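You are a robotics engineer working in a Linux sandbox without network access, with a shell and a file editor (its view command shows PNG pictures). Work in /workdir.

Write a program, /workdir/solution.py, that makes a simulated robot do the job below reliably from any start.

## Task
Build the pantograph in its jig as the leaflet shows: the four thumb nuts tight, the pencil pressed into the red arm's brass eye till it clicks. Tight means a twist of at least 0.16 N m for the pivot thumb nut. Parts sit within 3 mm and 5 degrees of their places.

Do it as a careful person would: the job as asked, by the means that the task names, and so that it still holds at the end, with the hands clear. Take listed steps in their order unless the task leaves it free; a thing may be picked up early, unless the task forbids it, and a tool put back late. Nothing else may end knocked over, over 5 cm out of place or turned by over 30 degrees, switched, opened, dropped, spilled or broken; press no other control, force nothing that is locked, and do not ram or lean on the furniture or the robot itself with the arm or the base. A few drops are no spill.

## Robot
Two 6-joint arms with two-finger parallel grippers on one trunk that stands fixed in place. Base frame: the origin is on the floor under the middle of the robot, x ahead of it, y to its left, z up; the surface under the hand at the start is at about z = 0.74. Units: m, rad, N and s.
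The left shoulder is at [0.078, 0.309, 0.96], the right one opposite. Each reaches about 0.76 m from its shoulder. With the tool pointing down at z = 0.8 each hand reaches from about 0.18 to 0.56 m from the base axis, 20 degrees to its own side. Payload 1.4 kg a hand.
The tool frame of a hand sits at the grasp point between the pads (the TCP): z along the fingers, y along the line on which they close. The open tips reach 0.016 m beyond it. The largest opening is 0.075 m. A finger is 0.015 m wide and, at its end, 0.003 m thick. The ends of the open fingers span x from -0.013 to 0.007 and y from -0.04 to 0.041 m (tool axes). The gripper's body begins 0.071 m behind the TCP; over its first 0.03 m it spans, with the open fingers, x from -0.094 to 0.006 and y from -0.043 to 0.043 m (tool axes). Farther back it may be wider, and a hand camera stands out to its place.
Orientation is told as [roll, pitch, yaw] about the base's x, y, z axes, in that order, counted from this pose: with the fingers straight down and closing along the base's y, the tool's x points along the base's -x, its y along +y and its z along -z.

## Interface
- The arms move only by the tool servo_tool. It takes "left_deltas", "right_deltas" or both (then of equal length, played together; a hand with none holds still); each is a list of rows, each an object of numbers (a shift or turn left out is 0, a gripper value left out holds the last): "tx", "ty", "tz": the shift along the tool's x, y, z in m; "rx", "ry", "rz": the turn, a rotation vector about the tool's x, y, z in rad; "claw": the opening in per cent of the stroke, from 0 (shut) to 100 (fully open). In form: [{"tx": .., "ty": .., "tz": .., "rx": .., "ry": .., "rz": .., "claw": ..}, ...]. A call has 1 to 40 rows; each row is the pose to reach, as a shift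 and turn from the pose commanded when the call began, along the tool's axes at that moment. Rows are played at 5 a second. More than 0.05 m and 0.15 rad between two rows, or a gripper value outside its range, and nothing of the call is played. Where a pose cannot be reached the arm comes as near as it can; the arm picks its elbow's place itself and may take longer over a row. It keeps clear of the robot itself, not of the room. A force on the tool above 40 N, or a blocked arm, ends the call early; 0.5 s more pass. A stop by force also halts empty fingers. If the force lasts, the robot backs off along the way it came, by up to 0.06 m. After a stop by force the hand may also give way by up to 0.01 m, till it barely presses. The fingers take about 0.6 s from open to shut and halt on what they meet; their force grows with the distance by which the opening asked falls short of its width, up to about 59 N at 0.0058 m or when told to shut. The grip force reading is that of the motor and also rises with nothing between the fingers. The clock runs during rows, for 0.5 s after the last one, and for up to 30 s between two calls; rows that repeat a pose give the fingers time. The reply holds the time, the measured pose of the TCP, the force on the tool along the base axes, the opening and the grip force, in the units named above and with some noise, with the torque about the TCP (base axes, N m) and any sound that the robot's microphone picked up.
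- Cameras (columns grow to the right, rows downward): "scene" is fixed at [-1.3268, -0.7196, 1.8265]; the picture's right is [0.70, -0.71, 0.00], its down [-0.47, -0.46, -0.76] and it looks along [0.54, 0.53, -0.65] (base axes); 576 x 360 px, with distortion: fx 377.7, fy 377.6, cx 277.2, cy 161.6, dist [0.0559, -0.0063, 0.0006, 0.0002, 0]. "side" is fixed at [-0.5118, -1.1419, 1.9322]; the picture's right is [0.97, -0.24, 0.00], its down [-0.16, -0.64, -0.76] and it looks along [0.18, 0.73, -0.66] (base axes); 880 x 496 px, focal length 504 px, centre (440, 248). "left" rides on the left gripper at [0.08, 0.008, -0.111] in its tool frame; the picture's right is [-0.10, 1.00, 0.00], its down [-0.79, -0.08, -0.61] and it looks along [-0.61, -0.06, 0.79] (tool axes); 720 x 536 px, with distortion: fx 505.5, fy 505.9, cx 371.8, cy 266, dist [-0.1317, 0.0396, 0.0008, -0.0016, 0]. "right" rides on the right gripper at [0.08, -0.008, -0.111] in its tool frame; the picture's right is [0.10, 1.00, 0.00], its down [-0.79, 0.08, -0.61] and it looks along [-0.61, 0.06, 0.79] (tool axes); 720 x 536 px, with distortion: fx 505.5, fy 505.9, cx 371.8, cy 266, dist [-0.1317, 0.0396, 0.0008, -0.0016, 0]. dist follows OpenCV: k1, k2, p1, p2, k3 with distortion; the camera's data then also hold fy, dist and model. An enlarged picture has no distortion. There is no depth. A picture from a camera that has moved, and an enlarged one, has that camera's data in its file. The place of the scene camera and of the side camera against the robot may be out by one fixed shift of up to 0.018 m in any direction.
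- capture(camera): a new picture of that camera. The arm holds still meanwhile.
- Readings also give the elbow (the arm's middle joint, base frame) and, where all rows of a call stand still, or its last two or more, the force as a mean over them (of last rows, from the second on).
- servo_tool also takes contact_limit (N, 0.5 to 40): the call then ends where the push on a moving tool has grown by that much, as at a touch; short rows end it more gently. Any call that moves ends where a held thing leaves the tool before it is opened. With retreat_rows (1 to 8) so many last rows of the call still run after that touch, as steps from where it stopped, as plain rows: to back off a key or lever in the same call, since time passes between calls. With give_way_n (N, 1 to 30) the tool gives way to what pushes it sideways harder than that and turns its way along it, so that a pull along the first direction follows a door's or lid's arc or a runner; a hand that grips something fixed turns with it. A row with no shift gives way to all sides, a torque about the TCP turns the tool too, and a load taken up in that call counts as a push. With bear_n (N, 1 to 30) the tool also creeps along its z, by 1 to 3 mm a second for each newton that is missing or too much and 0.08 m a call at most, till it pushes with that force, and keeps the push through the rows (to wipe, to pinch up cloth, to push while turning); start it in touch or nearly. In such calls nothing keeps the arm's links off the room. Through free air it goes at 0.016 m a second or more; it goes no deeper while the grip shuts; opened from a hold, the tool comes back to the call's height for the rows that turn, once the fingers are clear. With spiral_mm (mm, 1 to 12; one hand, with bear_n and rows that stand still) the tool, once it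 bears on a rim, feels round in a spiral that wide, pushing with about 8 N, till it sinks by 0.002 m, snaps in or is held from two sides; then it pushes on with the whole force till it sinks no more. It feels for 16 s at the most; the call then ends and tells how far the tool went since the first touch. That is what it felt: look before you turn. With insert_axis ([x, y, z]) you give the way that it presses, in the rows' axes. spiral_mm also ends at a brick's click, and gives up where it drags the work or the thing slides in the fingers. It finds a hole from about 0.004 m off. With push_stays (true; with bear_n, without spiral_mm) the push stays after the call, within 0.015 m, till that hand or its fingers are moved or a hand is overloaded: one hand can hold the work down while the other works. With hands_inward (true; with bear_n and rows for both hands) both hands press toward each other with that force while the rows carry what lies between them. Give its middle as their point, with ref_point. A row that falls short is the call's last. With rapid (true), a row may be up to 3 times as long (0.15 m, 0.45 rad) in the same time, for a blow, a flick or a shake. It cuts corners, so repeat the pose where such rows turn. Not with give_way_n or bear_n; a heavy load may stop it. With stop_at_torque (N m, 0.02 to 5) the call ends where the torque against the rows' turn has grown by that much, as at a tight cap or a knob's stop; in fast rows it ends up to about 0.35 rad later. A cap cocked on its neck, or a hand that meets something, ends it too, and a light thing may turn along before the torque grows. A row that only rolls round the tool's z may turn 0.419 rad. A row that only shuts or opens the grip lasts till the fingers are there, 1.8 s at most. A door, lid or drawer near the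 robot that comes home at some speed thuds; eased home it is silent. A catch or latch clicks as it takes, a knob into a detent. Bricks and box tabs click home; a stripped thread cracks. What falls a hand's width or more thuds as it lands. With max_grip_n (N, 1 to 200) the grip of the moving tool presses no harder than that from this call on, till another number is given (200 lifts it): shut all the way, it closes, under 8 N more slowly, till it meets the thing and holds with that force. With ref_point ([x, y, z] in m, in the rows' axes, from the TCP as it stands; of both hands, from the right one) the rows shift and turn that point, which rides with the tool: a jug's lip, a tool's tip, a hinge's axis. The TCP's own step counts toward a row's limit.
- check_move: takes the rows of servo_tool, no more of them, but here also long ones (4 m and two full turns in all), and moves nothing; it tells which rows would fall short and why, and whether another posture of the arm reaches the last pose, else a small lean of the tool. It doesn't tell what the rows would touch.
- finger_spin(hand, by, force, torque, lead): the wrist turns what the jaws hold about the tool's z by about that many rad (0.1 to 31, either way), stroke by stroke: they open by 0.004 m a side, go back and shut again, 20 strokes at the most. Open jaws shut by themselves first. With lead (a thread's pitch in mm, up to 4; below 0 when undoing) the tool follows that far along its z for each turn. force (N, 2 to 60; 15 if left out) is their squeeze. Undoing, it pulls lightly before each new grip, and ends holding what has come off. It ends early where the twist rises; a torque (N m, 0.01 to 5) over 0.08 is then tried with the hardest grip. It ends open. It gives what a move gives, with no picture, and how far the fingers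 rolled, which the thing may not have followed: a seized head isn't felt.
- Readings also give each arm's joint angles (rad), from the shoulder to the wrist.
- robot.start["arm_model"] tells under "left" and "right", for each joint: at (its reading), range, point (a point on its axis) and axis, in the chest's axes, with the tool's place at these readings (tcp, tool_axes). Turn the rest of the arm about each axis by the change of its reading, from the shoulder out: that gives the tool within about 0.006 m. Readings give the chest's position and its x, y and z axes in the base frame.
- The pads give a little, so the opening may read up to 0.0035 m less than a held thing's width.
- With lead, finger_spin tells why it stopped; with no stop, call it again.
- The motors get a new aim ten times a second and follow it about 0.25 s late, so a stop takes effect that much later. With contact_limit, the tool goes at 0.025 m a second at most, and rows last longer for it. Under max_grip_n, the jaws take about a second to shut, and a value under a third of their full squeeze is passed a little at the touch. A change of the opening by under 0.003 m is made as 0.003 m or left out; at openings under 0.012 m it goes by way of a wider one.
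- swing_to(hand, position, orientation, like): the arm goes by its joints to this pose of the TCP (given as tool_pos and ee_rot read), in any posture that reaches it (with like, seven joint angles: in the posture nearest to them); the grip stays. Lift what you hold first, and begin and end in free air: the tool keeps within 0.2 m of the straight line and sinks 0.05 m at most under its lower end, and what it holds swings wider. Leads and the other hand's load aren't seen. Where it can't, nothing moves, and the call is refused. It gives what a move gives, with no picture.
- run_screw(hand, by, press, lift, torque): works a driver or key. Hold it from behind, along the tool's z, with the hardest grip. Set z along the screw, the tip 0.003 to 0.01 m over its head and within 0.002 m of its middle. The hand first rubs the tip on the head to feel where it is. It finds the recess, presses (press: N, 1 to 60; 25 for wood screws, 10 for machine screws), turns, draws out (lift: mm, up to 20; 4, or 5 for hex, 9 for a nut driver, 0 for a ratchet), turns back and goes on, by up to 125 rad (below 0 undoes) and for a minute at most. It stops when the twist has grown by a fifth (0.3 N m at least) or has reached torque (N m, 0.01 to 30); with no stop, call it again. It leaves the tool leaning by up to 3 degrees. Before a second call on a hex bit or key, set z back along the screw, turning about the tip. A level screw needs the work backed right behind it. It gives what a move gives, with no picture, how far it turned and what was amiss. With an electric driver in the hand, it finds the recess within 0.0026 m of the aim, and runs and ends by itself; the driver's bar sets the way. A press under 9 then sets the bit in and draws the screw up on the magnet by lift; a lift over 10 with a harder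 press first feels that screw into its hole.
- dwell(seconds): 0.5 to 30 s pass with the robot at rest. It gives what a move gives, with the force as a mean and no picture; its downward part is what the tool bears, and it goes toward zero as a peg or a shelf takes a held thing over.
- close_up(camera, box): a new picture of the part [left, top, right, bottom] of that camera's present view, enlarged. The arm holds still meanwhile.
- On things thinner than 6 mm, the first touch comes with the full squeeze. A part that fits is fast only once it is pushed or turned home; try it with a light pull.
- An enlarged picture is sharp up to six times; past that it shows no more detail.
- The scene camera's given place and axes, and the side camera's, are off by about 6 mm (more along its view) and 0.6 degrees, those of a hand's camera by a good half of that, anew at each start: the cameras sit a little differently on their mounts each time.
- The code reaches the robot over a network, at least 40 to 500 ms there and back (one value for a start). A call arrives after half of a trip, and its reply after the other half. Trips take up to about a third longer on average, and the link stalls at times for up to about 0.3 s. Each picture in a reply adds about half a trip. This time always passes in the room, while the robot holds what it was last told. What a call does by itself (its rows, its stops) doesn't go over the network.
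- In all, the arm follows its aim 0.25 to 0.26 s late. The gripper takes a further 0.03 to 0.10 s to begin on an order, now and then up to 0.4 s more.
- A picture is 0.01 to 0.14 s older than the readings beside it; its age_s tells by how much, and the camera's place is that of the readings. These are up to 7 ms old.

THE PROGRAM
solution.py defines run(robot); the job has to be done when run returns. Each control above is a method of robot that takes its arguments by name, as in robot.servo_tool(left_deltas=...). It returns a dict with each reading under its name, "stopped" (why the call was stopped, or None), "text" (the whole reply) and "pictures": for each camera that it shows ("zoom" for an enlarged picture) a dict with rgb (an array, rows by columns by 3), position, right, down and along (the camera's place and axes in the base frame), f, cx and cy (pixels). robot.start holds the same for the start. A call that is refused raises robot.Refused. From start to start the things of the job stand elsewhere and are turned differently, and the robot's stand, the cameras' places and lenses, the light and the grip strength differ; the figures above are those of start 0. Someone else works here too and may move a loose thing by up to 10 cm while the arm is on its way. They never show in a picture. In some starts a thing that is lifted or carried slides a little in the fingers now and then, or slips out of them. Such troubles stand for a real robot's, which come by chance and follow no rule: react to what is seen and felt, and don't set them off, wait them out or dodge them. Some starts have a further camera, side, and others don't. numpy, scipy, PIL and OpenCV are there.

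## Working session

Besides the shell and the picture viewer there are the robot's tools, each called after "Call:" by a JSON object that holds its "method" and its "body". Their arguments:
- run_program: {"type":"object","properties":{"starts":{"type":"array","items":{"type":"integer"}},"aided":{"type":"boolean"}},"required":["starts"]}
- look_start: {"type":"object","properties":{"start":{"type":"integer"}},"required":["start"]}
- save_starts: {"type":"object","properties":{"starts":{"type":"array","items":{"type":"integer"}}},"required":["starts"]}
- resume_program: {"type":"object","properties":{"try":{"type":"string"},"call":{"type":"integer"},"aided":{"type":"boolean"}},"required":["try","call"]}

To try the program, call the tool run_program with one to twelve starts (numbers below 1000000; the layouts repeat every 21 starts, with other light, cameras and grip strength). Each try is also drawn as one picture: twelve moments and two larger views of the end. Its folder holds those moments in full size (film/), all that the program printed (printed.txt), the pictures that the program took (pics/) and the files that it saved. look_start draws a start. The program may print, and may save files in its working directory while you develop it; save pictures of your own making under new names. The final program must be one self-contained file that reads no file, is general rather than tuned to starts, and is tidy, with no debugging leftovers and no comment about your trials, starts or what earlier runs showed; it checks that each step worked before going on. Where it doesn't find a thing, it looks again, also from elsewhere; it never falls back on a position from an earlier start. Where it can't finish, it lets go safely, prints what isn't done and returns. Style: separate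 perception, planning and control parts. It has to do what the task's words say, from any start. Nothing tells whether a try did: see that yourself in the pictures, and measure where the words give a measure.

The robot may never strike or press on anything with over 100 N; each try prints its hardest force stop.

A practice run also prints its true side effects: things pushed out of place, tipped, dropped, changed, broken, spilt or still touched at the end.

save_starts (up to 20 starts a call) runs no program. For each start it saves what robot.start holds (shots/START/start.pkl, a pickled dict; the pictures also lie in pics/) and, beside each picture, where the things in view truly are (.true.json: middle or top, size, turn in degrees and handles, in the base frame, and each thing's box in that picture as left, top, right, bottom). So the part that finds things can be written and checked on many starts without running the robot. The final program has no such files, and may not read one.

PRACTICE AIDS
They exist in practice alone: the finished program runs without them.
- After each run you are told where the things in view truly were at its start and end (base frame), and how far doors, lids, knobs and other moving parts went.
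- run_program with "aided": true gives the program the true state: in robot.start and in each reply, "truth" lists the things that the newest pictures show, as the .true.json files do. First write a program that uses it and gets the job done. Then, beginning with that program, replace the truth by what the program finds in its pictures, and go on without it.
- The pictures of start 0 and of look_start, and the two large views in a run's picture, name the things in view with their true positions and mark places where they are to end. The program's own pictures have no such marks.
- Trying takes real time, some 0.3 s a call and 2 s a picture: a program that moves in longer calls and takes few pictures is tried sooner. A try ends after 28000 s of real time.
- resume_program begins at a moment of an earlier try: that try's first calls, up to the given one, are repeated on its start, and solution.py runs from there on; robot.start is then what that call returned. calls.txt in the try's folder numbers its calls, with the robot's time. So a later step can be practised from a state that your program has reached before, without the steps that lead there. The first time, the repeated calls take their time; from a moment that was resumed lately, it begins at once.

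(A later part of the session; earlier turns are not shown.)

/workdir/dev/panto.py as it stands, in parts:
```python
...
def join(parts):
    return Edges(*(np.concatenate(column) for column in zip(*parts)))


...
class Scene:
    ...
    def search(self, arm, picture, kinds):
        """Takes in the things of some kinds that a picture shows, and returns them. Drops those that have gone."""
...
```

```bash
cd /workdir; tail -40 runs/050_start77/printed.txt | cut -c1-260; grep -n -B0 -E "^[a-z]+( [a-z]+)?: " runs/050_start*/printed.txt | cut -c1-200
```

```text
  File "/workdir/dev/panto.py", line 2709, in build
    self.perform(step)
    ~~~~~~~~~~~~^^^^^^
  File "<string>", line 106, in g
  File "/workdir/dev/panto.py", line 2546, in perform
    {"pencil": self.fit_pencil, "thumb nut": self.fit_nut, "joint": self.bed_down}.get(step.kind, self.fit_part)(step)
    ~~~~~~~~~~~~~~~~~~~~~~~~~~~~~~~~~~~~~~~~~~~~~~~~~~~~~~~~~~~~~~~~~~~~~~~~~~~~~~~~~~~~~~~~~~~~~~~~~~~~~~~~~~~~^^^^^^
  File "/workdir/dev/panto.py", line 2576, in fit_part
    thing, arm = self.place(step)
                 ~~~~~~~~~~^^^^^^
  File "/workdir/dev/panto.py", line 2554, in place
    move = self.fetch(step)
  File "/workdir/dev/panto.py", line 2506, in fetch
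    self.carry(move.arm, move.goal)
    ~~~~~~~~~~^^^^^^^^^^^^^^^^^^^^^
  File "/workdir/dev/panto.py", line 2257, in carry
    self.check_hold(arm)
    ~~~~~~~~~~~~~~~^^^^^
  File "/workdir/dev/panto.py", line 2250, in check_hold
    fit = locate_held(arm, data)
  File "<string>", line 184, in h
  File "<string>", line 113, in g
  File "/workdir/dev/panto.py", line 1352, in locate_held
    far = max((fit_from(slide, swing, 0.004, 0.2) for slide in np.linspace(-0.01, 0.01, 5) for swing in swings), key=merit)
  File "/workdir/dev/panto.py", line 1352, in <genexpr>
    far = max((fit_from(slide, swing, 0.004, 0.2) for slide in np.linspace(-0.01, 0.01, 5) for swing in swings), key=merit)
               ~~~~~~~~^^^^^^^^^^^^^^^^^^^^^^^^^^
  File "/workdir/dev/panto.py", line 1345, in fit_from
    return fit_edges([(picture, shape.edges)], guess, covariance, narrowing(0.004 * scale, 3 * shape.roughness * scale), hold)
  File "/workdir/dev/panto.py", line 662, in fit_edges
    found = [seek_edges(picture, model(apply(inv(T), picture.eye)), T, reach) for picture, model in views]
                                 ~~~~~^^^^^^^^^^^^^^^^^^^^^^^^^^^^
  File "/workdir/dev/panto.py", line 300, in edges
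    edges = piece.edges(eye)
  File "/workdir/dev/panto.py", line 227, in edges
    return join(parts)
  File "/workdir/dev/panto.py", line 162, in join
    return Edges(*(np.concatenate(column) for column in zip(*parts)))
TypeError: Edges.__new__() missing 4 required positional arguments: 'point', 'tangent', 'inward', and 'colour'
                                                                                                                                                                                                                                                                    
runs/050_start70/printed.txt:117:far nut: the right arm was stopped: stopped in row 13 (right hand): the held thing left the tool; the commanded pose is now the measured one
--
runs/050_start71/printed.txt:197:pencil: the fingers closed to 0.0140 m on the pencil in stand
--
runs/050_start73/printed.txt:57:tracer: the tracer post is not where it was
--
runs/050_start73/printed.txt:66:tracer: the tracer post is out of reach
--
runs/050_start73/printed.txt:74:tracer: the tracer post is out of reach
--
runs/050_start73/printed.txt:82:tracer: the tracer post is out of reach
--
runs/050_start73/printed.txt:112:yellow arm: no anchor arm is found
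--
runs/050_start73/printed.txt:238:tracer nut: the left arm was stopped: stopped in row 4 (left hand): the held thing left the tool; the commanded pose is now the measured one
--
runs/050_start73/printed.txt:247:tracer nut: the fingers closed to 0.0042 m on the nut
--
runs/050_start73/printed.txt:257:tracer nut: the fingers closed to 0.0042 m on the nut
--
runs/050_start73/printed.txt:265:tracer nut: no thumb nut is found
--
runs/050_start73/printed.txt:273:tracer nut: no thumb nut is found
--
runs/050_start73/printed.txt:280:tracer nut: no thumb nut is found
--
runs/050_start74/printed.txt:61:yellow arm: no anchor arm is found
--
runs/050_start75/printed.txt:39:anchor: the left arm was stopped: stopped in row 5 (left hand): the held thing left the tool; the commanded pose is now the measured one
--
runs/050_start75/printed.txt:152:right nut: the right arm was stopped: stopped in row 11 (right hand): the held thing left the tool; the commanded pose is now the measured one
--
runs/050_start75/printed.txt:161:right nut: the right arm was stopped: stopped in row 13 (right hand): the held thing left the tool; the commanded pose is now the measured one
--
runs/050_start75/printed.txt:182:right nut: the fingers closed to 0.0040 m on the nut
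--
runs/050_start76/printed.txt:19:left: the left arm was stopped: stopped in row 19 (left hand): the held thing left the tool; the commanded pose is now the measured one
--
runs/050_start76/printed.txt:44:left: the pivot post does not go into its socket
--
runs/050_start76/printed.txt:60:right: the pivot post does not sit in its place
--
runs/050_start76/printed.txt:99:left: the pivot post does not go into its socket
--
runs/050_start76/printed.txt:126:tracer: the tracer post is not where it was
--
runs/050_start76/printed.txt:137:tracer: the left arm was stopped: stopped in row 3 (left hand): the held thing left the tool; the commanded pose is now the measured one
--
runs/050_start76/printed.txt:148:tracer: the tracer post does not go into its socket
--
runs/050_start76/printed.txt:162:tracer: the left arm was stopped: stopped in row 15 (left hand): the held thing left the tool; the commanded pose is now the measured one
--
runs/050_start76/printed.txt:187:tracer: no tracer post is found
--
runs/050_start77/printed.txt:25:left: the pivot post does not sit in its place
--
runs/050_start77/printed.txt:34:left: the pivot post does not go into its socket
--
runs/050_start78/printed.txt:49:tracer: the tracer post is not where it was
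--
runs/050_start78/printed.txt:137:far nut: the left arm was stopped: stopped in row 10 (left hand): the held thing left the tool; the commanded pose is now the measured one
--
runs/050_start79/printed.txt:31:left: the pivot post does not sit in its place
--
runs/050_start80/printed.txt:110:lower link: the link arm does not go over its studs
--
runs/050_start80/printed.txt:119:right: the pivot post does not sit in its place
--
runs/050_start81/printed.txt:61:tracer: the left arm was stopped: stopped in row 3 (left hand): the held thing left the tool; the commanded pose is now the measured one
--
runs/050_start81/printed.txt:170:right nut: the fingers closed to 0.0042 m on the nut
--
runs/050_start81/printed.txt:179:right nut: the fingers closed to 0.0000 m on the nut
--
runs/050_start81/printed.txt:205:right nut: the fingers closed to 0.0000 m on the thumb nut
--
runs/050_start81/printed.txt:212:right nut: the fingers closed to 0.0000 m on the thumb nut
--
runs/050_start81/printed.txt:220:right nut: the fingers closed to 0.0000 m on the thumb nut
--
runs/050_start81/printed.txt:226:right nut: the fingers closed to 0.0000 m on the thumb nut
```

```bash
cd /workdir; sed -n 222,285p runs/050_start73/printed.txt | cut -c1-220; echo; sed -n 150,230p runs/050_start81/printed.txt | cut -c1-220
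```

```text
[868 1746s]   work [-0.6 -0.7 36.8] tilt 0.2 [-2.9, -1.7, 5.8] 
[872 1749s]   hold 0.83 75 [-1.5  0.3  2.4] [-0.1 -2.   0. ] 0.0245
[877 1755s]   work [-0.5 -0.7 36.5] tilt 0.1 [-2.3, -2.0, 5.4] 
[881 1758s]   hold 0.83 75 [-1.6  0.3  2.7] [-0.1 -2.   0. ] 0.0245
[885 1764s]   work [ 0.6  0.7 35.6] tilt 0.4 [-2.4, -2.5, 4.4] 
[889 1767s]   hold 0.85 75 [-1.7  0.3  2.8] [-0.2 -2.2  0. ] 0.0245
[893 1772s]   work [-1.9 -2.2 34.1] tilt 0.2 [-1.7, -2.4, 3.6] 
[896 1775s]   nofix
[897 1775s]   hold 0.91 75 [-1.8  0.4  3. ] [-0.2 -2.4  0. ] 0.0245
[900 1780s]   work [-1.4  0.3 33.9] tilt 0.3 [-2.3, -2.6, 3.9] 
[902 1783s]   note heard: thud
[904 1783s]   seated thumb nut 0.32 75 [ 0.2 -0.1  3.7]
[907 1785s]   seated thumb nut 0.21 76 [ 0.5 -0.4  8.1]
[910 1788s]   seated thumb nut 0.33 75 [ 0.2 -0.1  1. ]
[910 1788s]  strokes ('left', array([   0.,   46., -126.]))
[921 1817s]   twists 
tracer nut: the left arm was stopped: stopped in row 4 (left hand): the held thing left the tool; the commanded pose is now the measured one
[921 1817s] REGROUP [('left', None, 0.0)]
[ck 922 call 922 t=1819]
[922 1819s] STEP tracer nut
[924 1819s]   seated thumb nut 0.39 75 [-0.5 -0.1 -0.5]
[927 1822s]   seated thumb nut 0.33 75 [-0.2 -0.1  0.6]
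[930 1826s]   seated thumb nut 0.27 75 [ 0.3  0.2 -0.2]
[930 1826s]  strokes ('right', array([ 10., 132., -40.]))
[940 1856s]   twists 0.06
tracer nut: the fingers closed to 0.0042 m on the nut
[940 1856s] REGROUP [('right', None, 0.0042)]
[ck 941 call 941 t=1858]
[941 1858s] STEP tracer nut
[943 1858s]   seated thumb nut 0.28 75 [-0.   0.2  8.2]
[946 1864s]   seated thumb nut 0.19 76 [ 0.7 -0.4  8.5]
[949 1867s]   seated thumb nut 0.39 75 [-0.1  0.1  2.8]
[949 1867s]  strokes ('right', array([  0., 146., -26.]))
[952 1875s]   nofix
[956 1888s]   twists 0.12
tracer nut: the fingers closed to 0.0042 m on the nut
[956 1888s] REGROUP [('right', None, 0.0042)]
[ck 957 call 957 t=1891]
[957 1891s] STEP tracer nut
[957 1891s] seek [ 341.6 -152.1  749.2]
[963 1900s] survey
[965 1904s]   nofix
[1019 2018s]   nofix
tracer nut: no thumb nut is found
[1021 2022s] REGROUP [('left', None, 0.0747)]
[ck 1021 call 1021 t=2022]
[1021 2022s] STEP tracer nut
[1021 2022s] seek [ 341.6 -152.1  749.2]
[1029 2039s] survey
[1031 2043s]   nofix
[1045 2072s]   nofix
tracer nut: no thumb nut is found
[1087 2160s] REGROUP [('left', None, 0.0747)]
[ck 1087 call 1087 t=2160]
[1087 2160s] STEP tracer nut
[1087 2160s] seek [ 341.6 -152.1  749.2]
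[1095 2176s] survey
[1151 2296s]   nofix
tracer nut: no thumb nut is found
                                                                                                                                                                                                                            

[639 1117s]   seated thumb nut 0.94 81 [ 0.2 -0.2  5.9]
[639 1117s]  strokes ('left', array([   0.,   69., -103.]))
[700 1297s]   twists 0.05 0.05 0.11 0.04 0.02 0.05 0.09 0.06 0.06 0.09 0.07 0.07 -0.25!13/15 -0.34!0/15 -0.37!0/15
[702 1297s]   seated thumb nut 0.77 74 [-0.5 -0.5  0.3]
[ck 702 call 702 t=1297]
[702 1297s] STEP right nut
[706 1306s]   nofix
[706 1306s]  pick thumb nut 0.79 right final 2.3 0.026  [ 468 -245  759] L20 y13 -> [492  -6 805] L20 y32 
[709 1311s]   nofix
[710 1311s]   measure thumb nut 0.82 79 [-2.7 -0.  -1.4] [ 468.8 -243.6  738.6] yaw -2 tilt 2.0
[717 1320s]   hold 0.86 80 [-2.6  0.3  1.2] [-0.1 -1.7  0. ] 0.0246
[720 1321s]   hold 0.88 80 [-3.1  0.3  1.9] [-0.2 -1.6  0.1] 0.0246
[730 1330s]   work [109.1 -88.5  35.6] tilt 0.3 [-5.5, -3.5, 5.3] 
[734 1334s]   hold 0.81 80 [-3.4  0.3  2.4] [-0.2 -1.7  0.1] 0.0246
[736 1337s]   work [105.7 -90.9  33.4] tilt 0.6 [-1.9, -0.8, 4.7] 
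[740 1340s]   seated thumb nut 0.35 75 [0.  0.  9.1]
[743 1342s]   seated thumb nut 0.32 75 [0.  0.2 0.6]
[746 1346s]   seated thumb nut 0.32 75 [-0.3  0.5  2.8]
[746 1346s]  strokes ('right', array([ 20., 123., -49.]))
[756 1369s]   twists 0.10
right nut: the fingers closed to 0.0042 m on the nut
[756 1369s] REGROUP [('right', None, 0.0042)]
[ck 757 call 757 t=1371]
[757 1371s] STEP right nut
[759 1371s]   seated thumb nut 0.28 75 [-0.6 -0.5  0.1]
[762 1376s]   seated thumb nut 0.38 76 [ 0.5 -0.1  5.9]
[765 1380s]   seated thumb nut 0.33 77 [-0.2  0.   6.8]
[765 1380s]  strokes ('right', array([ 20., 120., -29.]))
[776 1400s]   twists 0.05
right nut: the fingers closed to 0.0000 m on the nut
[776 1400s] REGROUP [('right', None, 0.0)]
[ck 777 call 777 t=1403]
[777 1403s] STEP tracer nut
[779 1406s]   nofix
[779 1406s]  pick thumb nut 0.73 right final 2.3 0.026  [ 419 -274  759] L20 y15 -> [383  79 805] L20 y62 
[782 1412s]   nofix
[783 1412s]   measure thumb nut 0.78 78 [-2.9 -0.7 -1.6] [ 420.  -273.7  738.4] yaw 5 tilt 2.2
[794 1425s]   hold 0.8 80 [-0.3  0.4  2.6] [ 0.  -0.6 -0. ] 0.0243
[797 1426s]   hold 0.82 79 [-0.9  0.4  3.6] [ 0.  -1.2 -0. ] 0.0243
[801 1431s]   work [-1.3 -1.5 36. ] tilt 0.9 [-1.0, -2.0, 4.8] 
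[805 1434s]   hold 0.83 79 [-1.3  0.5  4.2] [ 0.1 -1.3 -0. ] 0.0243
[814 1443s]   work [-0.8 -0.9 35.6] tilt 1.1 [-1.3, -2.9, 5.5] 
[818 1446s]   hold 0.81 79 [-1.5  0.5  4.4] [ 0.2 -1.3 -0.1] 0.0243
[822 1451s]   work [-0.8  0.1 27.9] tilt 0.7 [-2.2, -1.4, 2.2] 
[826 1454s]   seated thumb nut 0.91 75 [0.  0.  5.6]
[826 1454s]  strokes ('left', array([   0.,   52., -120.]))
[878 1627s]   twists 0.06 0.08 0.07 0.03 0.04 0.07 0.07 0.11 0.03 0.05 0.08 0.06 -0.19!12/15 -0.22!0/15 -0.30!1/15
[880 1627s]   seated thumb nut 0.81 74 [-0.4 -0.5  1.5]
[ck 880 call 880 t=1627]
[880 1627s] STEP right nut
[880 1627s] seek [ 422.9 -273.   749.2]
[888 1643s] survey
[922 1749s]  inspect: not seen thumb nut [498.5 -18.6 769.2] True
[922 1749s]  pick thumb nut 0.56 right RELAY 12.5 0.028 rough [493 -58 779] L35 y82 -> False 
[928 1792s]   measure thumb nut 0.53 73 [-5.1 11.7  7.2] [489.6 -29.7 767.2] yaw 1 tilt 2.3
right nut: the fingers closed to 0.0000 m on the thumb nut
[946 1808s] REGROUP [('right', None, 0.0399)]
[ck 947 call 947 t=1810]
[947 1810s] STEP right nut
[951 1852s]  inspect: not seen thumb nut [489.6 -29.4 776.5] True
[951 1852s]  pick thumb nut 0.41 left RELAY 13.8 0.028 rough [494 -36 790] L20 y-55 -> False 
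[954 1885s]   measure hidden
right nut: the fingers closed to 0.0000 m on the thumb nut
[961 1893s] REGROUP [('left', None, 0.0399)]
[ck 962 call 962 t=1895]
[962 1895s] STEP right nut
[964 1928s]  inspect: not seen thumb nut [489.6 -29.4 776.5] True
[966 1959s]  inspect: not seen thumb nut [498.5 -18.6 769.2] False
[966 1959s]  pick thumb nut 0.26 left RELAY 14.6 0.028 rough [494 -33 792] L20 y-37 -> False 
[969 1992s]   measure hidden
right nut: the fingers closed to 0.0000 m on the thumb nut
[973 1998s] REGROUP [('left', None, 0.0399)]
[ck 974 call 974 t=2000]
[974 2000s] STEP right nut
[976 2032s]  pick thumb nut 0.55 left RELAY 15.2 0.028 rough [490 -43 783] L20 y-56 -> False 
[979 2065s]   measure hidden
right nut: the fingers closed to 0.0000 m on the thumb nut
                                                                                                                                                                                                                            
```

```bash
cd /workdir; cat > dev/nz.py <<'E'
import re,glob,sys
for f in sorted(glob.glob(f'/workdir/runs/{sys.argv[1]}/printed.txt')):
    step=None; seq=[]
    for l in open(f):
        m=re.search(r'STEP (.*)',l)
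        if m: step=m.group(1); seq=[]
        if step and step.endswith('nut'):
            m=re.search(r' work \[(.*?)\] tilt (\S+) \[(.*?)\]',l)
            if m: seq.append(f"{float(m.group(1).split()[2]):.1f}({float(m.group(3).split(',')[2]):.0f})")
            m=re.search(r'pick thumb nut \S+ (\w+) (\w+).*-> \[.*?\] (L\d+)',l)
            if m: seq=[m.group(1)[0]+m.group(3)]
            m=re.search(r'seated thumb nut (\S+) \d+ \[(.*?)\]',l)
            if m and seq: print(f.split('/')[-2][-2:],step[:5],' '.join(seq),'->',m.group(1),m.group(2).split()[2]); seq=[]
E
python dev/nz.py '050*'
```

```text
70 far n rL28 31.0(5) -> 0.83 5.9
70 left  rL20 34.4(4) 34.8(4) 35.1(5) 34.5(3) 36.0(6) 36.4(5) 30.8(4) -> 0.81 5.8
70 right rL0 32.0(5) -> 0.83 6.7
70 trace rL28 36.6(5) 36.2(5) 31.0(1) -> 0.8 6.
71 far n lL41 37.8(5) 36.8(5) 37.8(5) 37.0(5) 31.0(5) -> 0.78 6.1
71 left  lL20 36.5(6) 36.5(5) 30.8(3) -> 0.83 5.5
71 right rL50 31.5(3) -> 0.85 5.9
71 trace lL10 36.5(6) 36.2(5) 35.7(4) 35.9(5) 35.8(5) 35.9(6) 30.1(3) -> 0.87 6.2
72 far n rL28 32.1(3) -> 0.87 6.2
72 left  rL20 36.4(4) 36.2(5) 36.2(3) 34.7(6) 36.1(6) 36.4(5) 30.3(3) -> 0.84 5.
72 right rL0 31.0(4) -> 0.84 7.3
72 trace rL10 36.2(5) 35.5(6) 34.7(2) 35.3(4) 35.6(5) 35.0(5) 33.7(4) -> 0.88 6.2
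73 far n lL41 30.8(3) -> 0.84 5.9
73 left  rL35 30.4(3) -> 0.8 7.
73 right rL41 32.1(2) -> 0.86 7.
73 trace rL10 36.8(6) 36.5(5) 35.6(4) 34.1(4) 33.9(4) -> 0.32 3.7
74 far n rL28 37.7(6) 36.0(5) 30.9(3) -> 0.82 5.7
74 left  rL20 35.9(5) 35.3(3) 28.6(2) -> 0.79 5.8
74 right rL41 37.3(8) 32.0(2) -> 0.87 6.3
74 trace rL41 31.8(2) -> 0.78 5.7
75 far n rL35 35.9(6) 30.2(4) -> 0.82 6.
75 left  rL28 30.4(2) -> 0.9 5.4
75 right rL10 37.3(4) 33.9(5) -> 0.2 3.
75 trace rL50 31.8(2) -> 0.91 5.9
75 right rL28 31.3(3) -> 0.88 5.6
76 far n lL10 35.7(6) 34.7(6) 30.1(1) -> 0.92 6.
76 left  lL10 30.4(2) -> 0.91 8.
76 right lL20 34.7(1) 36.9(6) 31.6(1) -> 0.91 5.3
76 trace rL41 35.0(4) 34.9(5) 35.0(5) 35.2(5) 36.7(5) 31.8(3) -> 0.9 5.9
78 far n lL41 31.3(4) -> 0.76 6.
78 left  lL41 31.7(3) -> 0.78 5.8
78 right rL35 31.4(4) -> 0.75 5.9
78 trace rL35 30.4(4) -> 0.82 5.9
79 far n lL35 32.3(4) -> 0.83 6.1
79 left  rL46 37.3(5) 37.2(6) 31.7(3) -> 0.84 5.8
79 right rL20 36.9(4) 36.8(5) 31.4(5) -> 0.83 5.2
79 trace rL20 37.0(5) 36.8(5) 31.4(3) -> 0.81 5.7
80 far n lL20 31.0(3) -> 0.85 6.2
80 left  lL0 30.3(3) -> 0.81 7.1
80 right lL35 32.2(1) -> 0.77 5.6
80 trace lL41 32.1(1) -> 0.81 6.1
81 far n lL35 30.7(2) -> 0.87 5.9
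81 left  rL41 30.6(4) -> 0.94 5.9
81 right rL20 35.6(5) 33.4(5) -> 0.35 9.1
81 trace rL20 36.0(5) 35.6(6) 27.9(2) -> 0.91 5.6
```

```bash
cd /workdir; cat dev/mo.py | head -30; ls runs/050_start73/o | sed -n '/08[5-9]/p;/090/p' | tr '\n' ' '; python dev/mo.py 4 480 050_start73:872,889,897,904 050_start81:720,734,740,743
```

```text
import cv2,numpy as np,sys,glob
# mo.py cols width run:n[,n..] ...
cols,w=int(sys.argv[1]),int(sys.argv[2]); ims=[]
for a in sys.argv[3:]:
    run,ns=a.split(':')
    if '_' not in run: run=sorted(glob.glob(f'/workdir/runs/*_start{run}'))[-1].split('/')[-1]
    for n in ns.split(','):
        f=glob.glob(f'/workdir/runs/{run}/o/{int(n):04d}_*.jpg')[0]
        im=cv2.imread(f); im=cv2.resize(im,(w,w*536//720),interpolation=cv2.INTER_AREA); cv2.putText(im,f'{run[4:]} {n}',(5,20),0,0.6,(255,0,255),2); ims.append(im)
while len(ims)%cols: ims.append(ims[0]*0)
cv2.imwrite('/workdir/m1.png',np.vstack([np.hstack(ims[i:i+cols]) for i in range(0,len(ims),cols)]))
0087_meas.jpg 0850_meas.jpg 0859_hold.jpg 0862_hold.jpg 0872_hold.jpg 0881_hold.jpg 0889_hold.jpg 0897_hold.jpg 0904_seat.jpg 0907_seat.jpg 
```

View /workdir/m1.png

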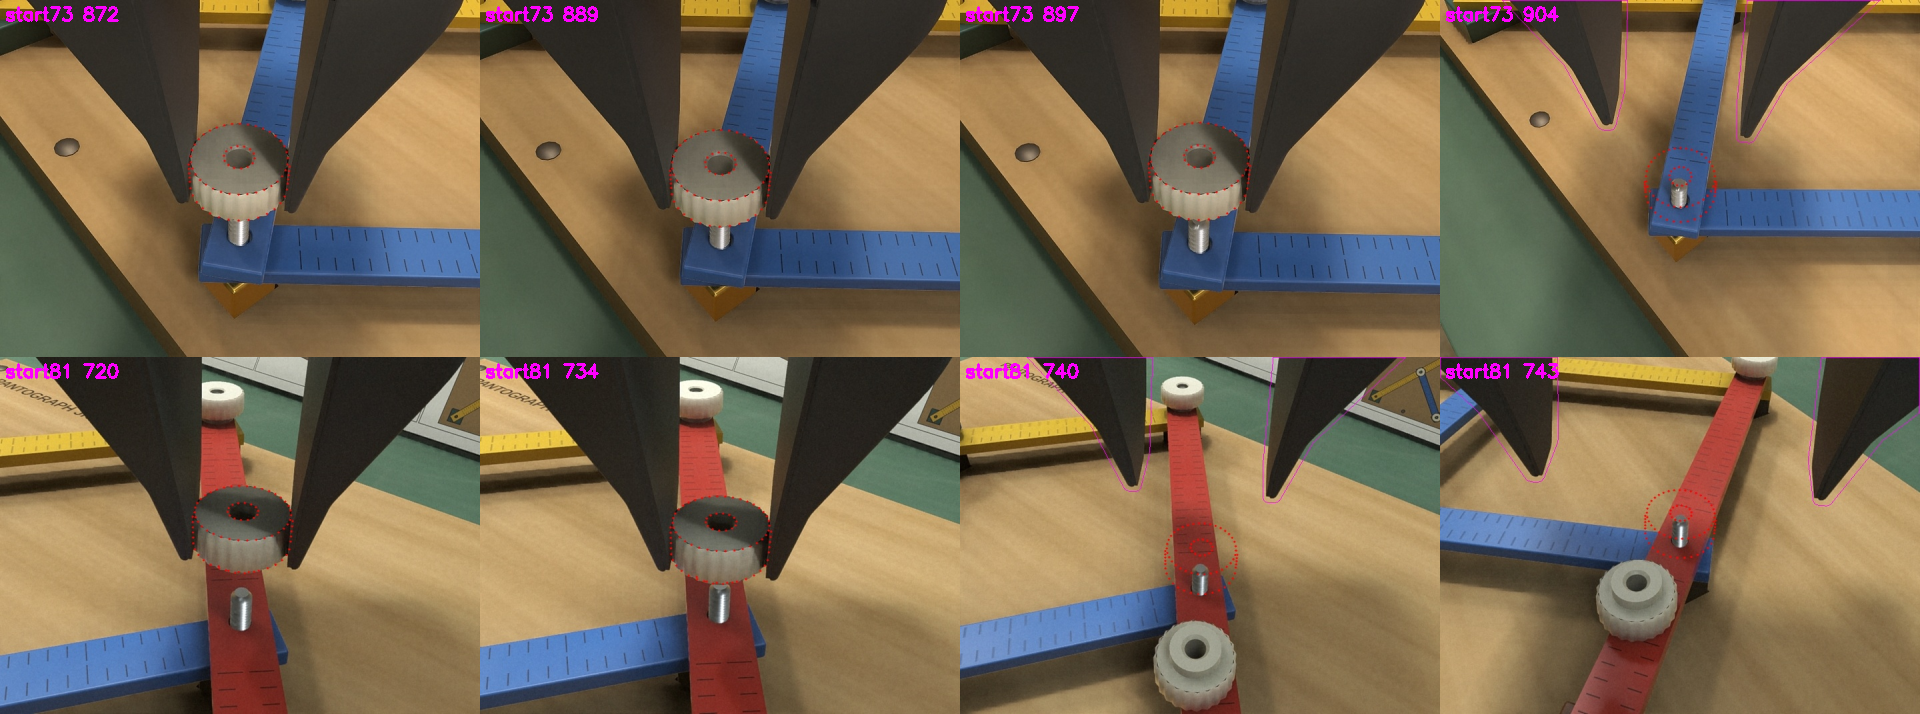

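```bash
cd /workdir; cat > dev/nz2.py <<'E'
import re,glob,sys,numpy as np
sys.path.insert(0,'/workdir/dev'); from panto import SEAT
for f in sorted(sum((glob.glob(f'/workdir/runs/{g}/printed.txt') for g in sys.argv[1:]),[])):
    step=None; seq=[]; jy=0
    for l in open(f):
        m=re.search(r'prepared .*? yaw (\S+)',l)
        if m: jy=float(m.group(1))
        m=re.search(r'STEP (.*)',l)
        if m: step=m.group(1); seq=[]
        if step and step.endswith('nut'):
            m=re.search(r'pick thumb nut \S+ (\w+) (\w+).*-> \[.*?\] (L\d+) y(\S+)',l)
            if m: seq=[m.group(1)[0]+m.group(3)+'y'+m.group(4)]; yaw=np.radians(float(m.group(4))-jy)
            m=re.search(r' hold \S+ \d+ \[(.*?)\] \[(.*?)\]',l)
            if m: h=m.group(1).split(); 
            m=re.search(r' work \[(.*?)\] tilt (\S+) \[(.*?)\]',l)
            if m and seq:
                p=np.array(m.group(1).split(),float)-1000*SEAT[step.split()[0]]
                a=p[0]*np.cos(yaw)+p[1]*np.sin(yaw); b=-p[0]*np.sin(yaw)+p[1]*np.cos(yaw)
                seq.append(f"({a:+.1f},{b:+.1f},{p[2]:.0f})")
            m=re.search(r'seated thumb nut (\S+) \d+ \[(.*?)\]',l)
            if m and seq: print(f.split('/')[-2][-2:],step[:3],' '.join(seq),'ok' if float(m.group(1))>0.6 else 'BAD'); seq=[]
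E
python dev/nz2.py '050*' | sort -k3.2,3.4
```

```text
80 lef lL0y14 (+0.4,-0.6,30) ok
71 tra lL10y-29 (-0.8,-0.0,36) (-0.4,-0.0,36) (+0.1,-0.3,36) (-3.5,+0.1,36) (-0.9,+1.1,36) (-1.1,-1.3,36) (+2.0,-0.3,30) ok
76 far lL10y-13 (-1.0,-0.5,36) (-2.0,-0.4,35) (+1.0,-0.6,30) ok
76 lef lL10y2 (-0.6,-0.2,30) ok
71 lef lL20y-14 (-1.1,-0.2,36) (-0.9,-0.2,36) (+1.0,-0.1,31) ok
76 rig lL20y-13 (+0.1,+0.0,35) (-0.2,+0.3,37) (+0.7,-0.3,32) ok
80 far lL20y-1 (-1.3,+0.0,31) ok
79 far lL35y-15 (-0.5,+0.5,32) ok
80 rig lL35y-16 (-1.5,+0.0,32) ok
81 far lL35y-13 (-1.1,+0.2,31) ok
71 far lL41y-14 (-0.4,+0.2,38) (+0.0,+0.3,37) (+2.1,-0.2,38) (-2.7,-0.4,37) (-2.0,+1.4,31) ok
73 far lL41y-29 (-2.0,-0.9,31) ok
78 far lL41y-18 (-1.7,+0.1,31) ok
78 lef lL41y-3 (-2.3,+0.1,32) ok
80 tra lL41y44 (-0.3,-0.0,32) ok
70 rig rL0y34 (+0.4,-0.0,32) ok
72 rig rL0y28 (-0.6,-0.1,31) ok
72 tra rL10y58 (-0.2,-0.0,36) (-0.7,-0.3,36) (+1.8,+0.0,35) (-2.8,+0.3,35) (-1.6,+1.5,36) (-1.4,-0.9,35) (+1.7,+0.4,34) ok
73 tra rL10y46 (-0.9,-0.1,37) (-0.8,-0.1,36) (+0.9,+0.1,36) (-2.9,-0.2,34) (-0.8,+1.2,34) BAD
75 rig rL10y32 (-0.5,-0.0,37) (-2.2,-0.3,34) BAD
70 far rL28y34 (-1.1,-0.1,31) ok
70 lef rL20y49 (-1.6,-0.1,34) (-1.4,-0.3,35) (+1.9,-0.0,35) (-3.1,+0.1,34) (-1.4,+1.2,36) (-0.5,-1.5,36) (+0.9,-0.3,31) ok
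70 tra rL28y49 (-0.5,-0.1,37) (-1.9,-0.2,36) (+1.4,-0.3,31) ok
72 far rL28y28 (-0.4,-0.1,32) ok
72 lef rL20y43 (-0.2,+0.0,36) (-1.0,+0.2,36) (+1.1,+0.0,36) (-2.6,-0.1,35) (-1.0,+1.6,36) (-1.6,-1.0,36) (+2.4,-0.0,30) ok
74 far rL28y30 (-0.1,-0.8,38) (-1.5,-0.2,36) (+1.0,-0.0,31) ok
74 lef rL20y30 (-1.4,-0.6,36) (-1.1,-0.2,35) (+1.0,-0.2,29) ok
75 lef rL28y47 (-1.0,+0.4,30) ok
75 rig rL28y32 (-0.7,-0.4,31) ok
79 rig rL20y30 (-1.2,+0.1,37) (-1.1,-0.0,37) (+0.6,+0.2,31) ok
79 tra rL20y45 (-1.6,+0.1,37) (-0.8,-0.0,37) (+0.8,+0.4,31) ok
81 rig rL20y32 (+2.4,+0.4,36) (-1.8,-0.0,33) BAD
81 tra rL20y62 (-1.9,+0.4,36) (-1.2,+0.2,36) (-0.3,+0.7,28) ok
73 lef rL35y46 (-1.0,+0.1,30) ok
75 far rL35y32 (-0.7,-1.0,36) (-0.9,-0.3,30) ok
78 rig rL35y27 (-1.1,+0.3,31) ok
78 tra rL35y42 (-1.3,-0.1,30) ok
73 rig rL41y31 (-2.1,-0.1,32) ok
74 rig rL41y15 (-0.4,-0.2,37) (-2.6,-0.6,32) ok
74 tra rL41y45 (-0.7,-0.0,32) ok
76 tra rL41y62 (-1.4,+0.1,35) (-2.2,+0.4,35) (+1.1,+0.5,35) (-3.2,-0.6,35) (-1.1,+2.1,37) (-2.3,-1.4,32) ok
79 lef rL46y45 (-1.0,-0.5,37) (-1.0,-0.6,37) (+0.9,-0.5,32) ok
81 lef rL41y47 (-1.5,-0.2,31) ok
71 rig rL50y31 (-1.6,-0.6,32) ok
75 tra rL50y47 (-1.6,+0.6,32) ok
```

```bash
cd /workdir; sed -n 1,200p runs/050_start76/printed.txt | grep -v nofix | cut -c1-170
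```

```text
[17 31s] survey
[75 175s] prepared [340.2 217.7 760. ] yaw 2 tilt 0.0 [('pivot po', np.float64(0.7), 33, -4), ('pivot po', np.float64(0.74), 45, -3), ('thumb nu', np.float64(0.75), 28, -
[ck 75 call 75 t=175]
[75 175s] STEP far
[79 189s]  pick pivot post 0.74 left final 2.3 0.018  [438 -30 775] L20 y-23 -> [551 226 780] L20 y2 
[83 199s]   measure pivot post 0.97 77 [ 4.1 -0.1 -1.7] [446.4 -31.5 738.2] yaw 67 tilt 1.4
[93 211s]   hold 0.94 57 [ 3.5 -0.1  0.2] [-0.2 -5.6  0.1] 0.017
[96 213s]   hold 0.93 57 [ 3.2 -0.2  0.5] [-0.2 -5.1  0.2] 0.017
[101 223s]   work [207.4   8.5 -10.4] tilt 0.1 [-0.7, -0.1, 5.0] 
[105 226s]   seated pivot post 0.81 63 [-0.4  0.5  0.3]
[ck 105 call 105 t=226]
[105 226s] STEP left
[107 234s]  pick pivot post 0.75 left final 2.4 0.018  [330 -37 775] L21 y-84 -> [440 312 780] L20 y2 
[111 243s]   measure pivot post 0.87 77 [-0.8 -3.1 -1.3] [330.4 -44.4 738.6] yaw 94 tilt 0.1
left: the left arm was stopped: stopped in row 19 (left hand): the held thing left the tool; the commanded pose is now the measured one
[118 256s] REGROUP [('left', 'pivot post', 0.0)]
[119 257s] seek [330.4 -44.3 740. ]
[ck 127 call 127 t=273]
[127 273s] STEP left
[138 291s]   occupant None
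[140 300s]  pick pivot post 0.61 left final 3.3 0.006  [294 201 791] L20 y-92 -> [441 314 795] L20 y-28 
[144 308s]   measure pivot post 0.74 77 [ 0.9 -2.  -1.5] [293.8 195.5 738.5] yaw 28 tilt 0.6
[152 319s]   hold 1.0 45 [-0.9 -0.2 -1.7] [ 0.   0.5 -0.2] 0.0041
[155 322s]   hold 0.98 45 [-1.  -0.1 -1.7] [0.3 0.7 0.1] 0.0041
[165 336s]   work [83.  95.8  3.2] tilt 3.1 [-7.1, 0.1, 17.1] 
[169 340s]   hold 0.92 44 [-0.9 -0.2 -1.8] [-0.2  0.5 -0.9] 0.0041
[179 355s]   work [111.2  83.2  21.1] tilt 0.5 [-5.5, 0.5, 25.5] 
[183 358s]   hold 1.0 44 [-1.  -0.2 -1.9] [-0.3  1.  -1.2] 0.0041
[193 373s]   work [140.6 102.6   6.9] tilt 5.1 [2.4, 1.8, 11.8] 
[197 376s]   hold 0.98 44 [-0.7 -0.2 -2.2] [-0.2  0.8 -0.8] 0.0041
[207 391s]   work [113.8  78.9   4.3] tilt 2.9 [-3.3, -1.5, 12.6] 
[211 394s]   hold 0.77 44 [-0.8 -0.2 -2.2] [-0.5  1.1 -1.5] 0.0041
[221 409s]   work [113.9 101.1   4.1] tilt 3.2 [-4.3, 1.1, 12.6] 
[225 413s]   hold 0.77 44 [-0.8 -0.3 -2.1] [-0.7  1.1 -2. ] 0.0041
[235 427s]   work [132.   85.2   5.4] tilt 3.3 [0.0, 0.4, 13.4] 
[239 431s]   hold 0.62 44 [-1.  -0.2 -2. ] [-0.5  1.9 -1.4] 0.0041
[249 446s]   work [132.1  99.8   5.4] tilt 3.3 [1.2, 0.4, 11.5] 
[253 450s]   hold 0.97 44 [-0.8 -0.3 -2.1] [-0.7  0.6 -2. ] 0.0041
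[263 464s]   work [113.9  77.3   4. ] tilt 3.1 [-3.8, -0.6, 14.0] 
left: the pivot post does not go into its socket
[264 466s] REGROUP [('left', 'pivot post', 0.0041)]
[268 471s]   hold 0.83 46 [-0.8 -0.4 -2.4] [-1.   0.8 -2.6] 0.0041
[269 474s]   work [188.5  74.3  26.6] tilt 2.6 [0.4, 0.5, 4.3] 
[ck 271 call 271 t=477]
[271 477s] STEP right
[273 480s]  pick pivot post 0.78 left final 2.4 0.018  [523 297 795] L20 y34 -> [447 132 780] L20 y2 
[277 486s]   measure pivot post 0.89 77 [ 1.7  0.8 -1.7] [528.3 299.9 758.1] yaw 34 tilt 0.7
[286 497s]   hold 0.76 58 [ 1.  -0.1  3.3] [ 0.4  1.  -0.3] 0.0166
[289 499s]   hold 0.85 58 [2.  0.  3.7] [ 0.7 -3.1 -0.3] 0.0166
[291 506s]   work [ 96.  -77.2  -3.7] tilt 0.9 [-1.9, 1.1, 8.9] 
[295 510s]   hold 0.96 58 [ 2.2 -0.   3.4] [ 0.7 -3.2 -0.3] 0.0166
[299 519s]   work [118.1 -98.2 -10.7] tilt 0.5 [2.5, -1.8, 6.4] 
[303 522s]   seated pivot post 0.37 77 [-0.4  0.2  8.2]
[306 525s]   seated pivot post 0.44 76 [-0.3  0.7  7.6]
[309 528s]   seated pivot post 0.46 55 [0.6 0.5 0.1]
right: the pivot post does not sit in its place
[309 528s] REGROUP [('left', None, 0.0751)]
[ck 310 call 310 t=531]
[310 531s] STEP right
[319 541s]   occupant [106.3 -91.4 -14.7] yaw 0 tilt 7.8
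[319 541s]  pick pivot post 1.0 left final 2.3 0.018  [448 135 781] L18 y3 -> [447 132 780] L20 y2 
[323 549s]   measure pivot post 0.82 64 [ 0.9 -0.2 -0. ] [450.8 130.1 745.3] yaw 2 tilt 7.2
[331 558s]   hold 0.86 54 [-1.1 -0.   1.3] [ 0.2 -2.9 -0.1] 0.017
[334 560s]   hold 0.87 54 [-1.5 -0.1  1.6] [ 0.3 -2.3 -0. ] 0.017
[337 568s]   work [ 95.9 -77.3  -3. ] tilt 1.2 [-2.0, 1.9, 9.3] 
[341 572s]   hold 0.92 54 [-1.5 -0.1  1.7] [ 0.3 -2.3 -0.2] 0.017
[345 581s]   work [117.8 -98.1 -11. ] tilt 0.3 [2.1, -1.4, 4.7] 
[349 584s]   seated pivot post 0.86 63 [-0.2  0.1 -0.2]
[ck 349 call 349 t=584]
[349 584s] STEP left
[358 595s]   occupant None
[362 609s]  inspect: not seen pivot post [ 408.1 -288.1  749. ] False
[362 609s] seek [ 408.1 -288.1  749. ]
[368 621s] survey
[382 657s]  pick pivot post 0.68 left final 6.1 0.006  [442 337 779] L33 y94 -> [434 311 788] L58 y2 lying
[386 662s]   measure pivot post 0.81 74 [-0.6 -0.4 -0. ] [444.9 292.1 769. ] yaw -83 tilt 97.4
[399 680s]   hold 0.62 62 [-0.4  1.2  3.5] [6.  1.4 3.5] 0.0041
[402 683s]   hold 0.79 73 [-1.2  1.9  5.1] [13.9  1.1  8.5] 0.0041
[404 692s]   work [ 99.  102.7  -3.7] tilt 1.2 [-7.0, -0.8, 13.6] 
[408 695s]   hold 0.71 75 [-1.3  2.   5.1] [14.4  1.4  8.7] 0.0044
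[411 703s]   work [118.2  83.   -3. ] tilt 1.4 [-5.7, -2.1, 13.9] 
[415 707s]   hold 0.71 72 [-1.1  2.1  4.7] [14.6  1.   8.8] 0.0044
[417 714s]   work [118.3  97.8  -3. ] tilt 1.2 [-3.9, -1.3, 13.4] 
[421 718s]   hold 0.77 72 [-1.3  2.2  5.5] [15.5  0.1  9.5] 0.0044
[424 726s]   work [100.8  98.4  -4. ] tilt 0.9 [-5.5, -0.1, 11.7] 
[428 730s]   hold 0.77 75 [-1.2  2.2  4.7] [14.9  1.2  8.8] 0.0044
[430 737s]   work [117.7  80.4  -3.4] tilt 1.1 [-5.4, -0.9, 13.9] 
[434 741s]   hold 0.69 72 [-0.6  2.1  4.2] [14.9 -0.1  9.5] 0.0044
[436 749s]   work [118.   97.7  -3.4] tilt 1.2 [-5.0, -0.9, 12.3] 
left: the pivot post does not go into its socket
[437 751s] REGROUP [('left', 'pivot post', 0.0044)]
[441 755s]   hold 0.76 72 [-0.8  2.3  4.6] [15.8 -0.4  9.8] 0.0044
[442 758s]   work [108.8   0.   25.8] tilt 0.5 [0.5, 1.3, 3.0] 
[ck 444 call 444 t=762]
[444 762s] STEP left
[453 772s]   occupant None
[455 778s]  pick pivot post 0.75 left final 2.8 0.018  [439 224 795] L20 y4 -> [444 308 780] L20 y92 
[459 784s]   measure pivot post 0.88 77 [ 1.2  0.8 -1.8] [444.5 224.2 758.1] yaw 5 tilt 0.3
[467 796s]   hold 0.89 52 [-1.3 -0.1 -1. ] [-0.  -0.2  0. ] 0.017
[470 798s]   hold 0.9 53 [-1.6 -0.1 -0.8] [ 0.   0.7 -0. ] 0.017
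[473 806s]   work [ 97.4 100.  -10.2] tilt 0.3 [-3.1, 1.7, 5.7] 
[477 809s]   seated pivot post 0.96 63 [-0.1 -0.1  0.1]
[ck 477 call 477 t=809]
[477 809s] STEP anchor
[479 816s]  pick anchor block 0.68 left final 2.5 0.032  [297  16 777] L21 y-30 -> [333 398 781] L20 y2 
[483 822s]   measure anchor block 0.65 117 [ 2.8 -0.5 -2.9] [300.2  15.2 736.6] yaw 60 tilt 3.5
[495 837s]   hold 0.89 117 [-0.8 -0.3 -2.8] [0.4 4.1 0.3] 0.0318
[498 839s]   hold 0.9 117 [-1.  -0.2 -2.8] [0.9 4.3 0.7] 0.0318
[508 853s]   work [-14.4 164.7 -19. ] tilt 0.5 [-1.7, -2.0, 7.2] 
[512 857s]   seated anchor block 0.91 86 [ 1.  -0.1 -2. ]
[ck 512 call 512 t=857]
[512 857s] STEP tracer
[514 862s]  inspect: not seen tracer post [446.5 481.  759. ] True
[514 862s]  pick tracer post 0.39 left final 3.0 0.006  [443 480 791] L20 y17 -> [336 217 795] L20 y17 
[518 869s]   measure tracer post 0.46 61 [-13.   -1.7  -3.9] [433.6 479.2 736.1] yaw 1 tilt 2.6
tracer: the tracer post is not where it was
[518 869s] REGROUP [('left', None, 0.0181)]
[ck 519 call 519 t=872]
[519 872s] STEP tracer
[528 882s]   occupant None
[530 890s]  pick tracer post 0.84 left RELAY 15.0 0.018  [623 122 759] L30 y-61 -> [364 297 779] L35 y62 lying
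[533 897s]   measure tracer post 0.81 75 [ 0.9 -2.2  0.3] [634.7  99.7 747.3] yaw -144 tilt 90.1
[545 914s]   hold 0.83 41 [ 0.5 -0.  -1.3] [-0.1 -1.2 -0.1] 0.017
[546 917s]   work [24.1 74.2  7.8] tilt 89.7 [-0.6, -0.4, 5.6] 
[550 928s]  pick tracer post 0.69 left final 7.3 0.006  [352 275 779] L41 y-118 -> [340 228 790] L48 y-88 lying
[554 933s]   measure tracer post 0.6 71 [ 0.4 -0.4 -0.5] [373.5 314.4 767.8] yaw 45 tilt 90.8
tracer: the left arm was stopped: stopped in row 3 (left hand): the held thing left the tool; the commanded pose is now the measured one
[569 948s] REGROUP [('left', 'tracer post', 0.0)]
[570 950s] seek [364.4 297.7 740. ]
[ck 572 call 572 t=956]
[572 956s] STEP tracer
[581 966s]   occupant None
[583 974s]  pick tracer post 0.72 left final 9.9 0.006  [358 278 780] L40 y-115 -> [340 228 790] L48 y-88 lying
[587 982s]   measure tracer post 0.63 71 [ 0.8 -0.8 -0.9] [378.4 317.5 767.4] yaw -47 tilt 89.7
[597 996s]   hold 0.93 56 [-2.2  0.2  5.7] [1.5 2.8 1.3] 0.0044
[600 998s]   hold 0.94 57 [-2.7  0.2  6. ] [1.5 4.1 1.2] 0.0044
[610 1012s]   work [-12.5   9.4  -2.3] tilt 1.0 [-2.8, 2.9, 14.2] 
tracer: the tracer post does not go into its socket
[611 1014s] REGROUP [('left', 'tracer post', 0.0044)]
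[615 1021s]   hold 0.78 60 [-3.   0.1  4.9] [1.5 8.6 1.2] 0.0044
[616 1024s]   work [ 190.1 -150.3   25.9] tilt 1.0 [0.4, -0.6, 2.8] 
[ck 618 call 618 t=1027]
[618 1027s] STEP tracer
[627 1037s]   occupant None
[629 1043s]  inspect: not seen tracer post [535.8  74.6 777.9] False
[629 1043s]  pick tracer post 0.74 left RELAY 13.8 0.018  [511  81 778] L11 y-24 -> [362 299 778] L10 y92 lying
[633 1051s]   measure tracer post 0.86 78 [ 1.1  0.1 -1.4] [532.2  72.4 767.7] yaw -41 tilt 90.7
[642 1065s]   hold 0.74 48 [ 0.6 -0.2  1.8] [ 0.   2.2 -0.4] 0.017
[643 1068s]   work [22.9 75.3  7.1] tilt 89.9 [-0.4, 0.3, 3.4] 
[647 1081s]  pick tracer post 0.6 left final 9.4 0.006  [360 275 780] L39 y-89 -> [340 228 790] L48 y-88 lying
[651 1087s]   measure tracer post 0.92 70 [-0.2 -0.3 -4.1] [359.7 320.  763.6] yaw -58 tilt 85.3
tracer: the left arm was stopped: stopped in row 15 (left hand): the held thing left the tool; the commanded pose is now the measured one
[658 1100s] REGROUP [('left', 'tracer post', 0.0)]
[659 1102s] seek [360.4 301.1 740. ]
[ck 665 call 665 t=1114]
[665 1114s] STEP tracer
[674 1125s]   occupant None
[676 1133s]  pick tracer post 0.72 left RELAY 14.4 0.018  [264 255 760] L10 y28 -> [363 286 780] L10 y-88 lying
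[680 1141s]   measure tracer post 0.83 83 [ 0.5  0.2 -1.9] [281.4 263.2 746.8] yaw -28 tilt 90.8
[688 1154s]   hold 0.78 56 [ 1.4  0.  -0.9] [ 0.  -1.2  0.1] 0.017
[689 1157s]   work [23.4 73.8  6.9] tilt 90.5 [0.5, 0.0, 2.2] 
[693 1170s]  inspect: not seen tracer post [361.1 284.4 767. ] False
[693 1170s] seek [361.1 284.4 767. ]
[697 1182s]  inspect: not seen tracer post [359.6 285.  768.8] False
[697 1182s] seek [359.6 285.  768.8]
[701 1194s]  inspect: not seen tracer post [359.6 284.9 768.8] False
[701 1194s] seek [359.6 284.9 768.8]
[705 1206s]  inspect: not seen tracer post [359.6 285.  768.8] False
[705 1206s] seek [359.6 285.  768.8]
[709 1218s]  inspect: not seen tracer post [359.6 284.9 768.8] False
[709 1218s] seek [359.6 284.9 768.8]
[713 1230s]  inspect: not seen tracer post [359.6 285.1 768.9] False
[713 1230s] seek [359.6 285.1 768.9]
[717 1242s]  inspect: not seen tracer post [359.6 285.1 768.8] False
[717 1242s] seek [359.6 285.1 768.8]
[721 1254s]  inspect: not seen tracer post [359.6 285.  768.8] False
tracer: no tracer post is found
[721 1254s] REGROUP [('left', None, 0.0747)]
[ck 721 call 721 t=1254]
[721 1254s] STEP tracer
[730 1266s]   occupant None
[730 1266s] seek [359.6 285.  768.8]
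[734 1280s]  inspect: not seen tracer post [359.6 285.  768.8] False
[734 1280s] seek [359.6 285.  768.8]
[738 1294s]  pick tracer post 0.61 left RELAY 10.3 0.018  [359 283 779] L3 y92 -> [448  80 779] L0 y-58 lying
[742 1300s]   measure tracer post 0.76 75 [0.2 0.5 0.1] [360.3 266.3 768. ] yaw 70 tilt 89.1
[749 1314s]   hold 0.8 48 [ 0.  -0.  -1.1] [ 0.  -0.1 -0.1] 0.017
[750 1317s]   work [ 106.9 -150.3    8.1] tilt 90.1 [0.2, -0.1, 3.6] 
[756 1332s]  inspect: not seen tracer post [448.5  78.4 768.1] False
[756 1332s] seek [448.5  78.4 768.1]
```

```bash
cd /workdir; sed -n 200,225p runs/050_start76/printed.txt | grep -v nofix | cut -c1-170; cat dev/mp.py | head -20; python dev/mp.py 4 480 050_start76:126,138,155,386,514,693,695,756
```

```text
[756 1332s] seek [448.5  78.4 768.1]
[762 1349s]  pick tracer post 0.78 left RELAY 10.5 0.018  [536  57 778] L20 y-59 -> [446  82 778] L20 y-58 lying
[766 1357s]   measure tracer post 0.98 72 [ 0.2 -0.1  0.9] [528.6  69.7 769.6] yaw 128 tilt 92.2
[774 1368s]   hold 0.89 36 [-1.4  0.1  0.5] [-0.1  0.2  0. ] 0.017
[775 1371s]   work [ 104.8 -149.2    8.4] tilt 90.5 [-0.9, 0.2, 4.6] 
[781 1386s]  pick tracer post 0.68 right final 5.8 0.006  [458  56 780] L38 y-60 -> [341 208 790] L48 y92 lying
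[785 1391s]   measure tracer post 0.92 72 [-0.4 -0.3 -0.9] [435.6  94.6 766.7] yaw 42 tilt 90.3
[797 1409s]   hold 0.89 63 [3.3 0.6 4.1] [1.7 0.3 1.5] 0.0044
[800 1412s]   hold 0.88 63 [3.4 0.6 4.1] [1.7 0.2 1.5] 0.0044
[804 1421s]   work [-14.  -10.9  -5. ] tilt 1.2 [-2.8, -4.1, 7.9] 
[808 1425s]   hold 0.89 63 [3.7 0.5 3.6] [1.4 0.2 1.8] 0.0044
[811 1433s]   work [  7.5  10.3 -11. ] tilt 0.1 [3.2, 2.8, 7.0] 
[814 1436s]   seated tracer post 0.99 56 [ 0.1  0.  -0.4]
[ck 814 call 814 t=1436]
[814 1436s] STEP yellow arm
[818 1448s]  pick anchor arm 0.89 left final 4.7 0.018  [503 483 767] L46 y2 -> [464 296 785] L46 y-38 
[821 1454s]   measure anchor arm 1.0 62 [-1.  -0.1  0.3] [476.8 481.8 756.3] yaw -178 tilt 0.2
[828 1463s]   hold 0.95 67 [1.5 0.  0.8] [-0.2  0.2 -0.2] 0.0166
[830 1465s]   hold 0.93 67 [1.5 0.  0.9] [-0.2  0.2 -0.2] 0.0166
[833 1469s]   work [159.9  44.7  35.7] tilt 0.3 [-0.7, -0.8, 1.1] 
[835 1473s]   work [161.4  44.9  13.8] tilt 0.1 [-0.2, 1.3, 4.7] 
[838 1476s]   seated anchor arm 0.99 58 [ 0.1 -0.1  0.4]
[ck 838 call 838 t=1476]
[838 1476s] STEP lower link
[840 1481s]  pick link arm 0.76 left final 3.6 0.018  [442 600 768] L28 y2 -> [370 195 786] L28 y-38 
exec(open('/workdir/dev/h.py').read())
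# mp.py cols width run:callnumber,...   raw pictures by call number
cols,w=int(sys.argv[1]),int(sys.argv[2]); ims=[]
for a in sys.argv[3:]:
    run,ns=a.split(':')
    if '_' not in run: run=sorted(glob.glob(f'/workdir/runs/*_start{run}'))[-1].split('/')[-1]
    calls=[n for n,name,kw,r in pickle.load(open(f'/workdir/runs/{run}/log.pkl','rb')) if name in('capture','close_up')]
    fs=pic_files(run)
    for n in ns.split(','):
        k=max(i for i,c in enumerate(calls) if c<=int(n))
        im=cv2.imread(fs[k])[::-1,::-1]; im=cv2.resize(im,(w,w*536//720),interpolation=cv2.INTER_AREA); cv2.putText(im,f'{run[4:]} {calls[k]}',(5,20),0,0.6,(255,0,255),2); ims.append(im)
while len(ims)%cols: ims.append(ims[0]*0)
cv2.imwrite('/workdir/m1.png',np.vstack([np.hstack(ims[i:i+cols]) for i in range(0,len(ims),cols)]))
```

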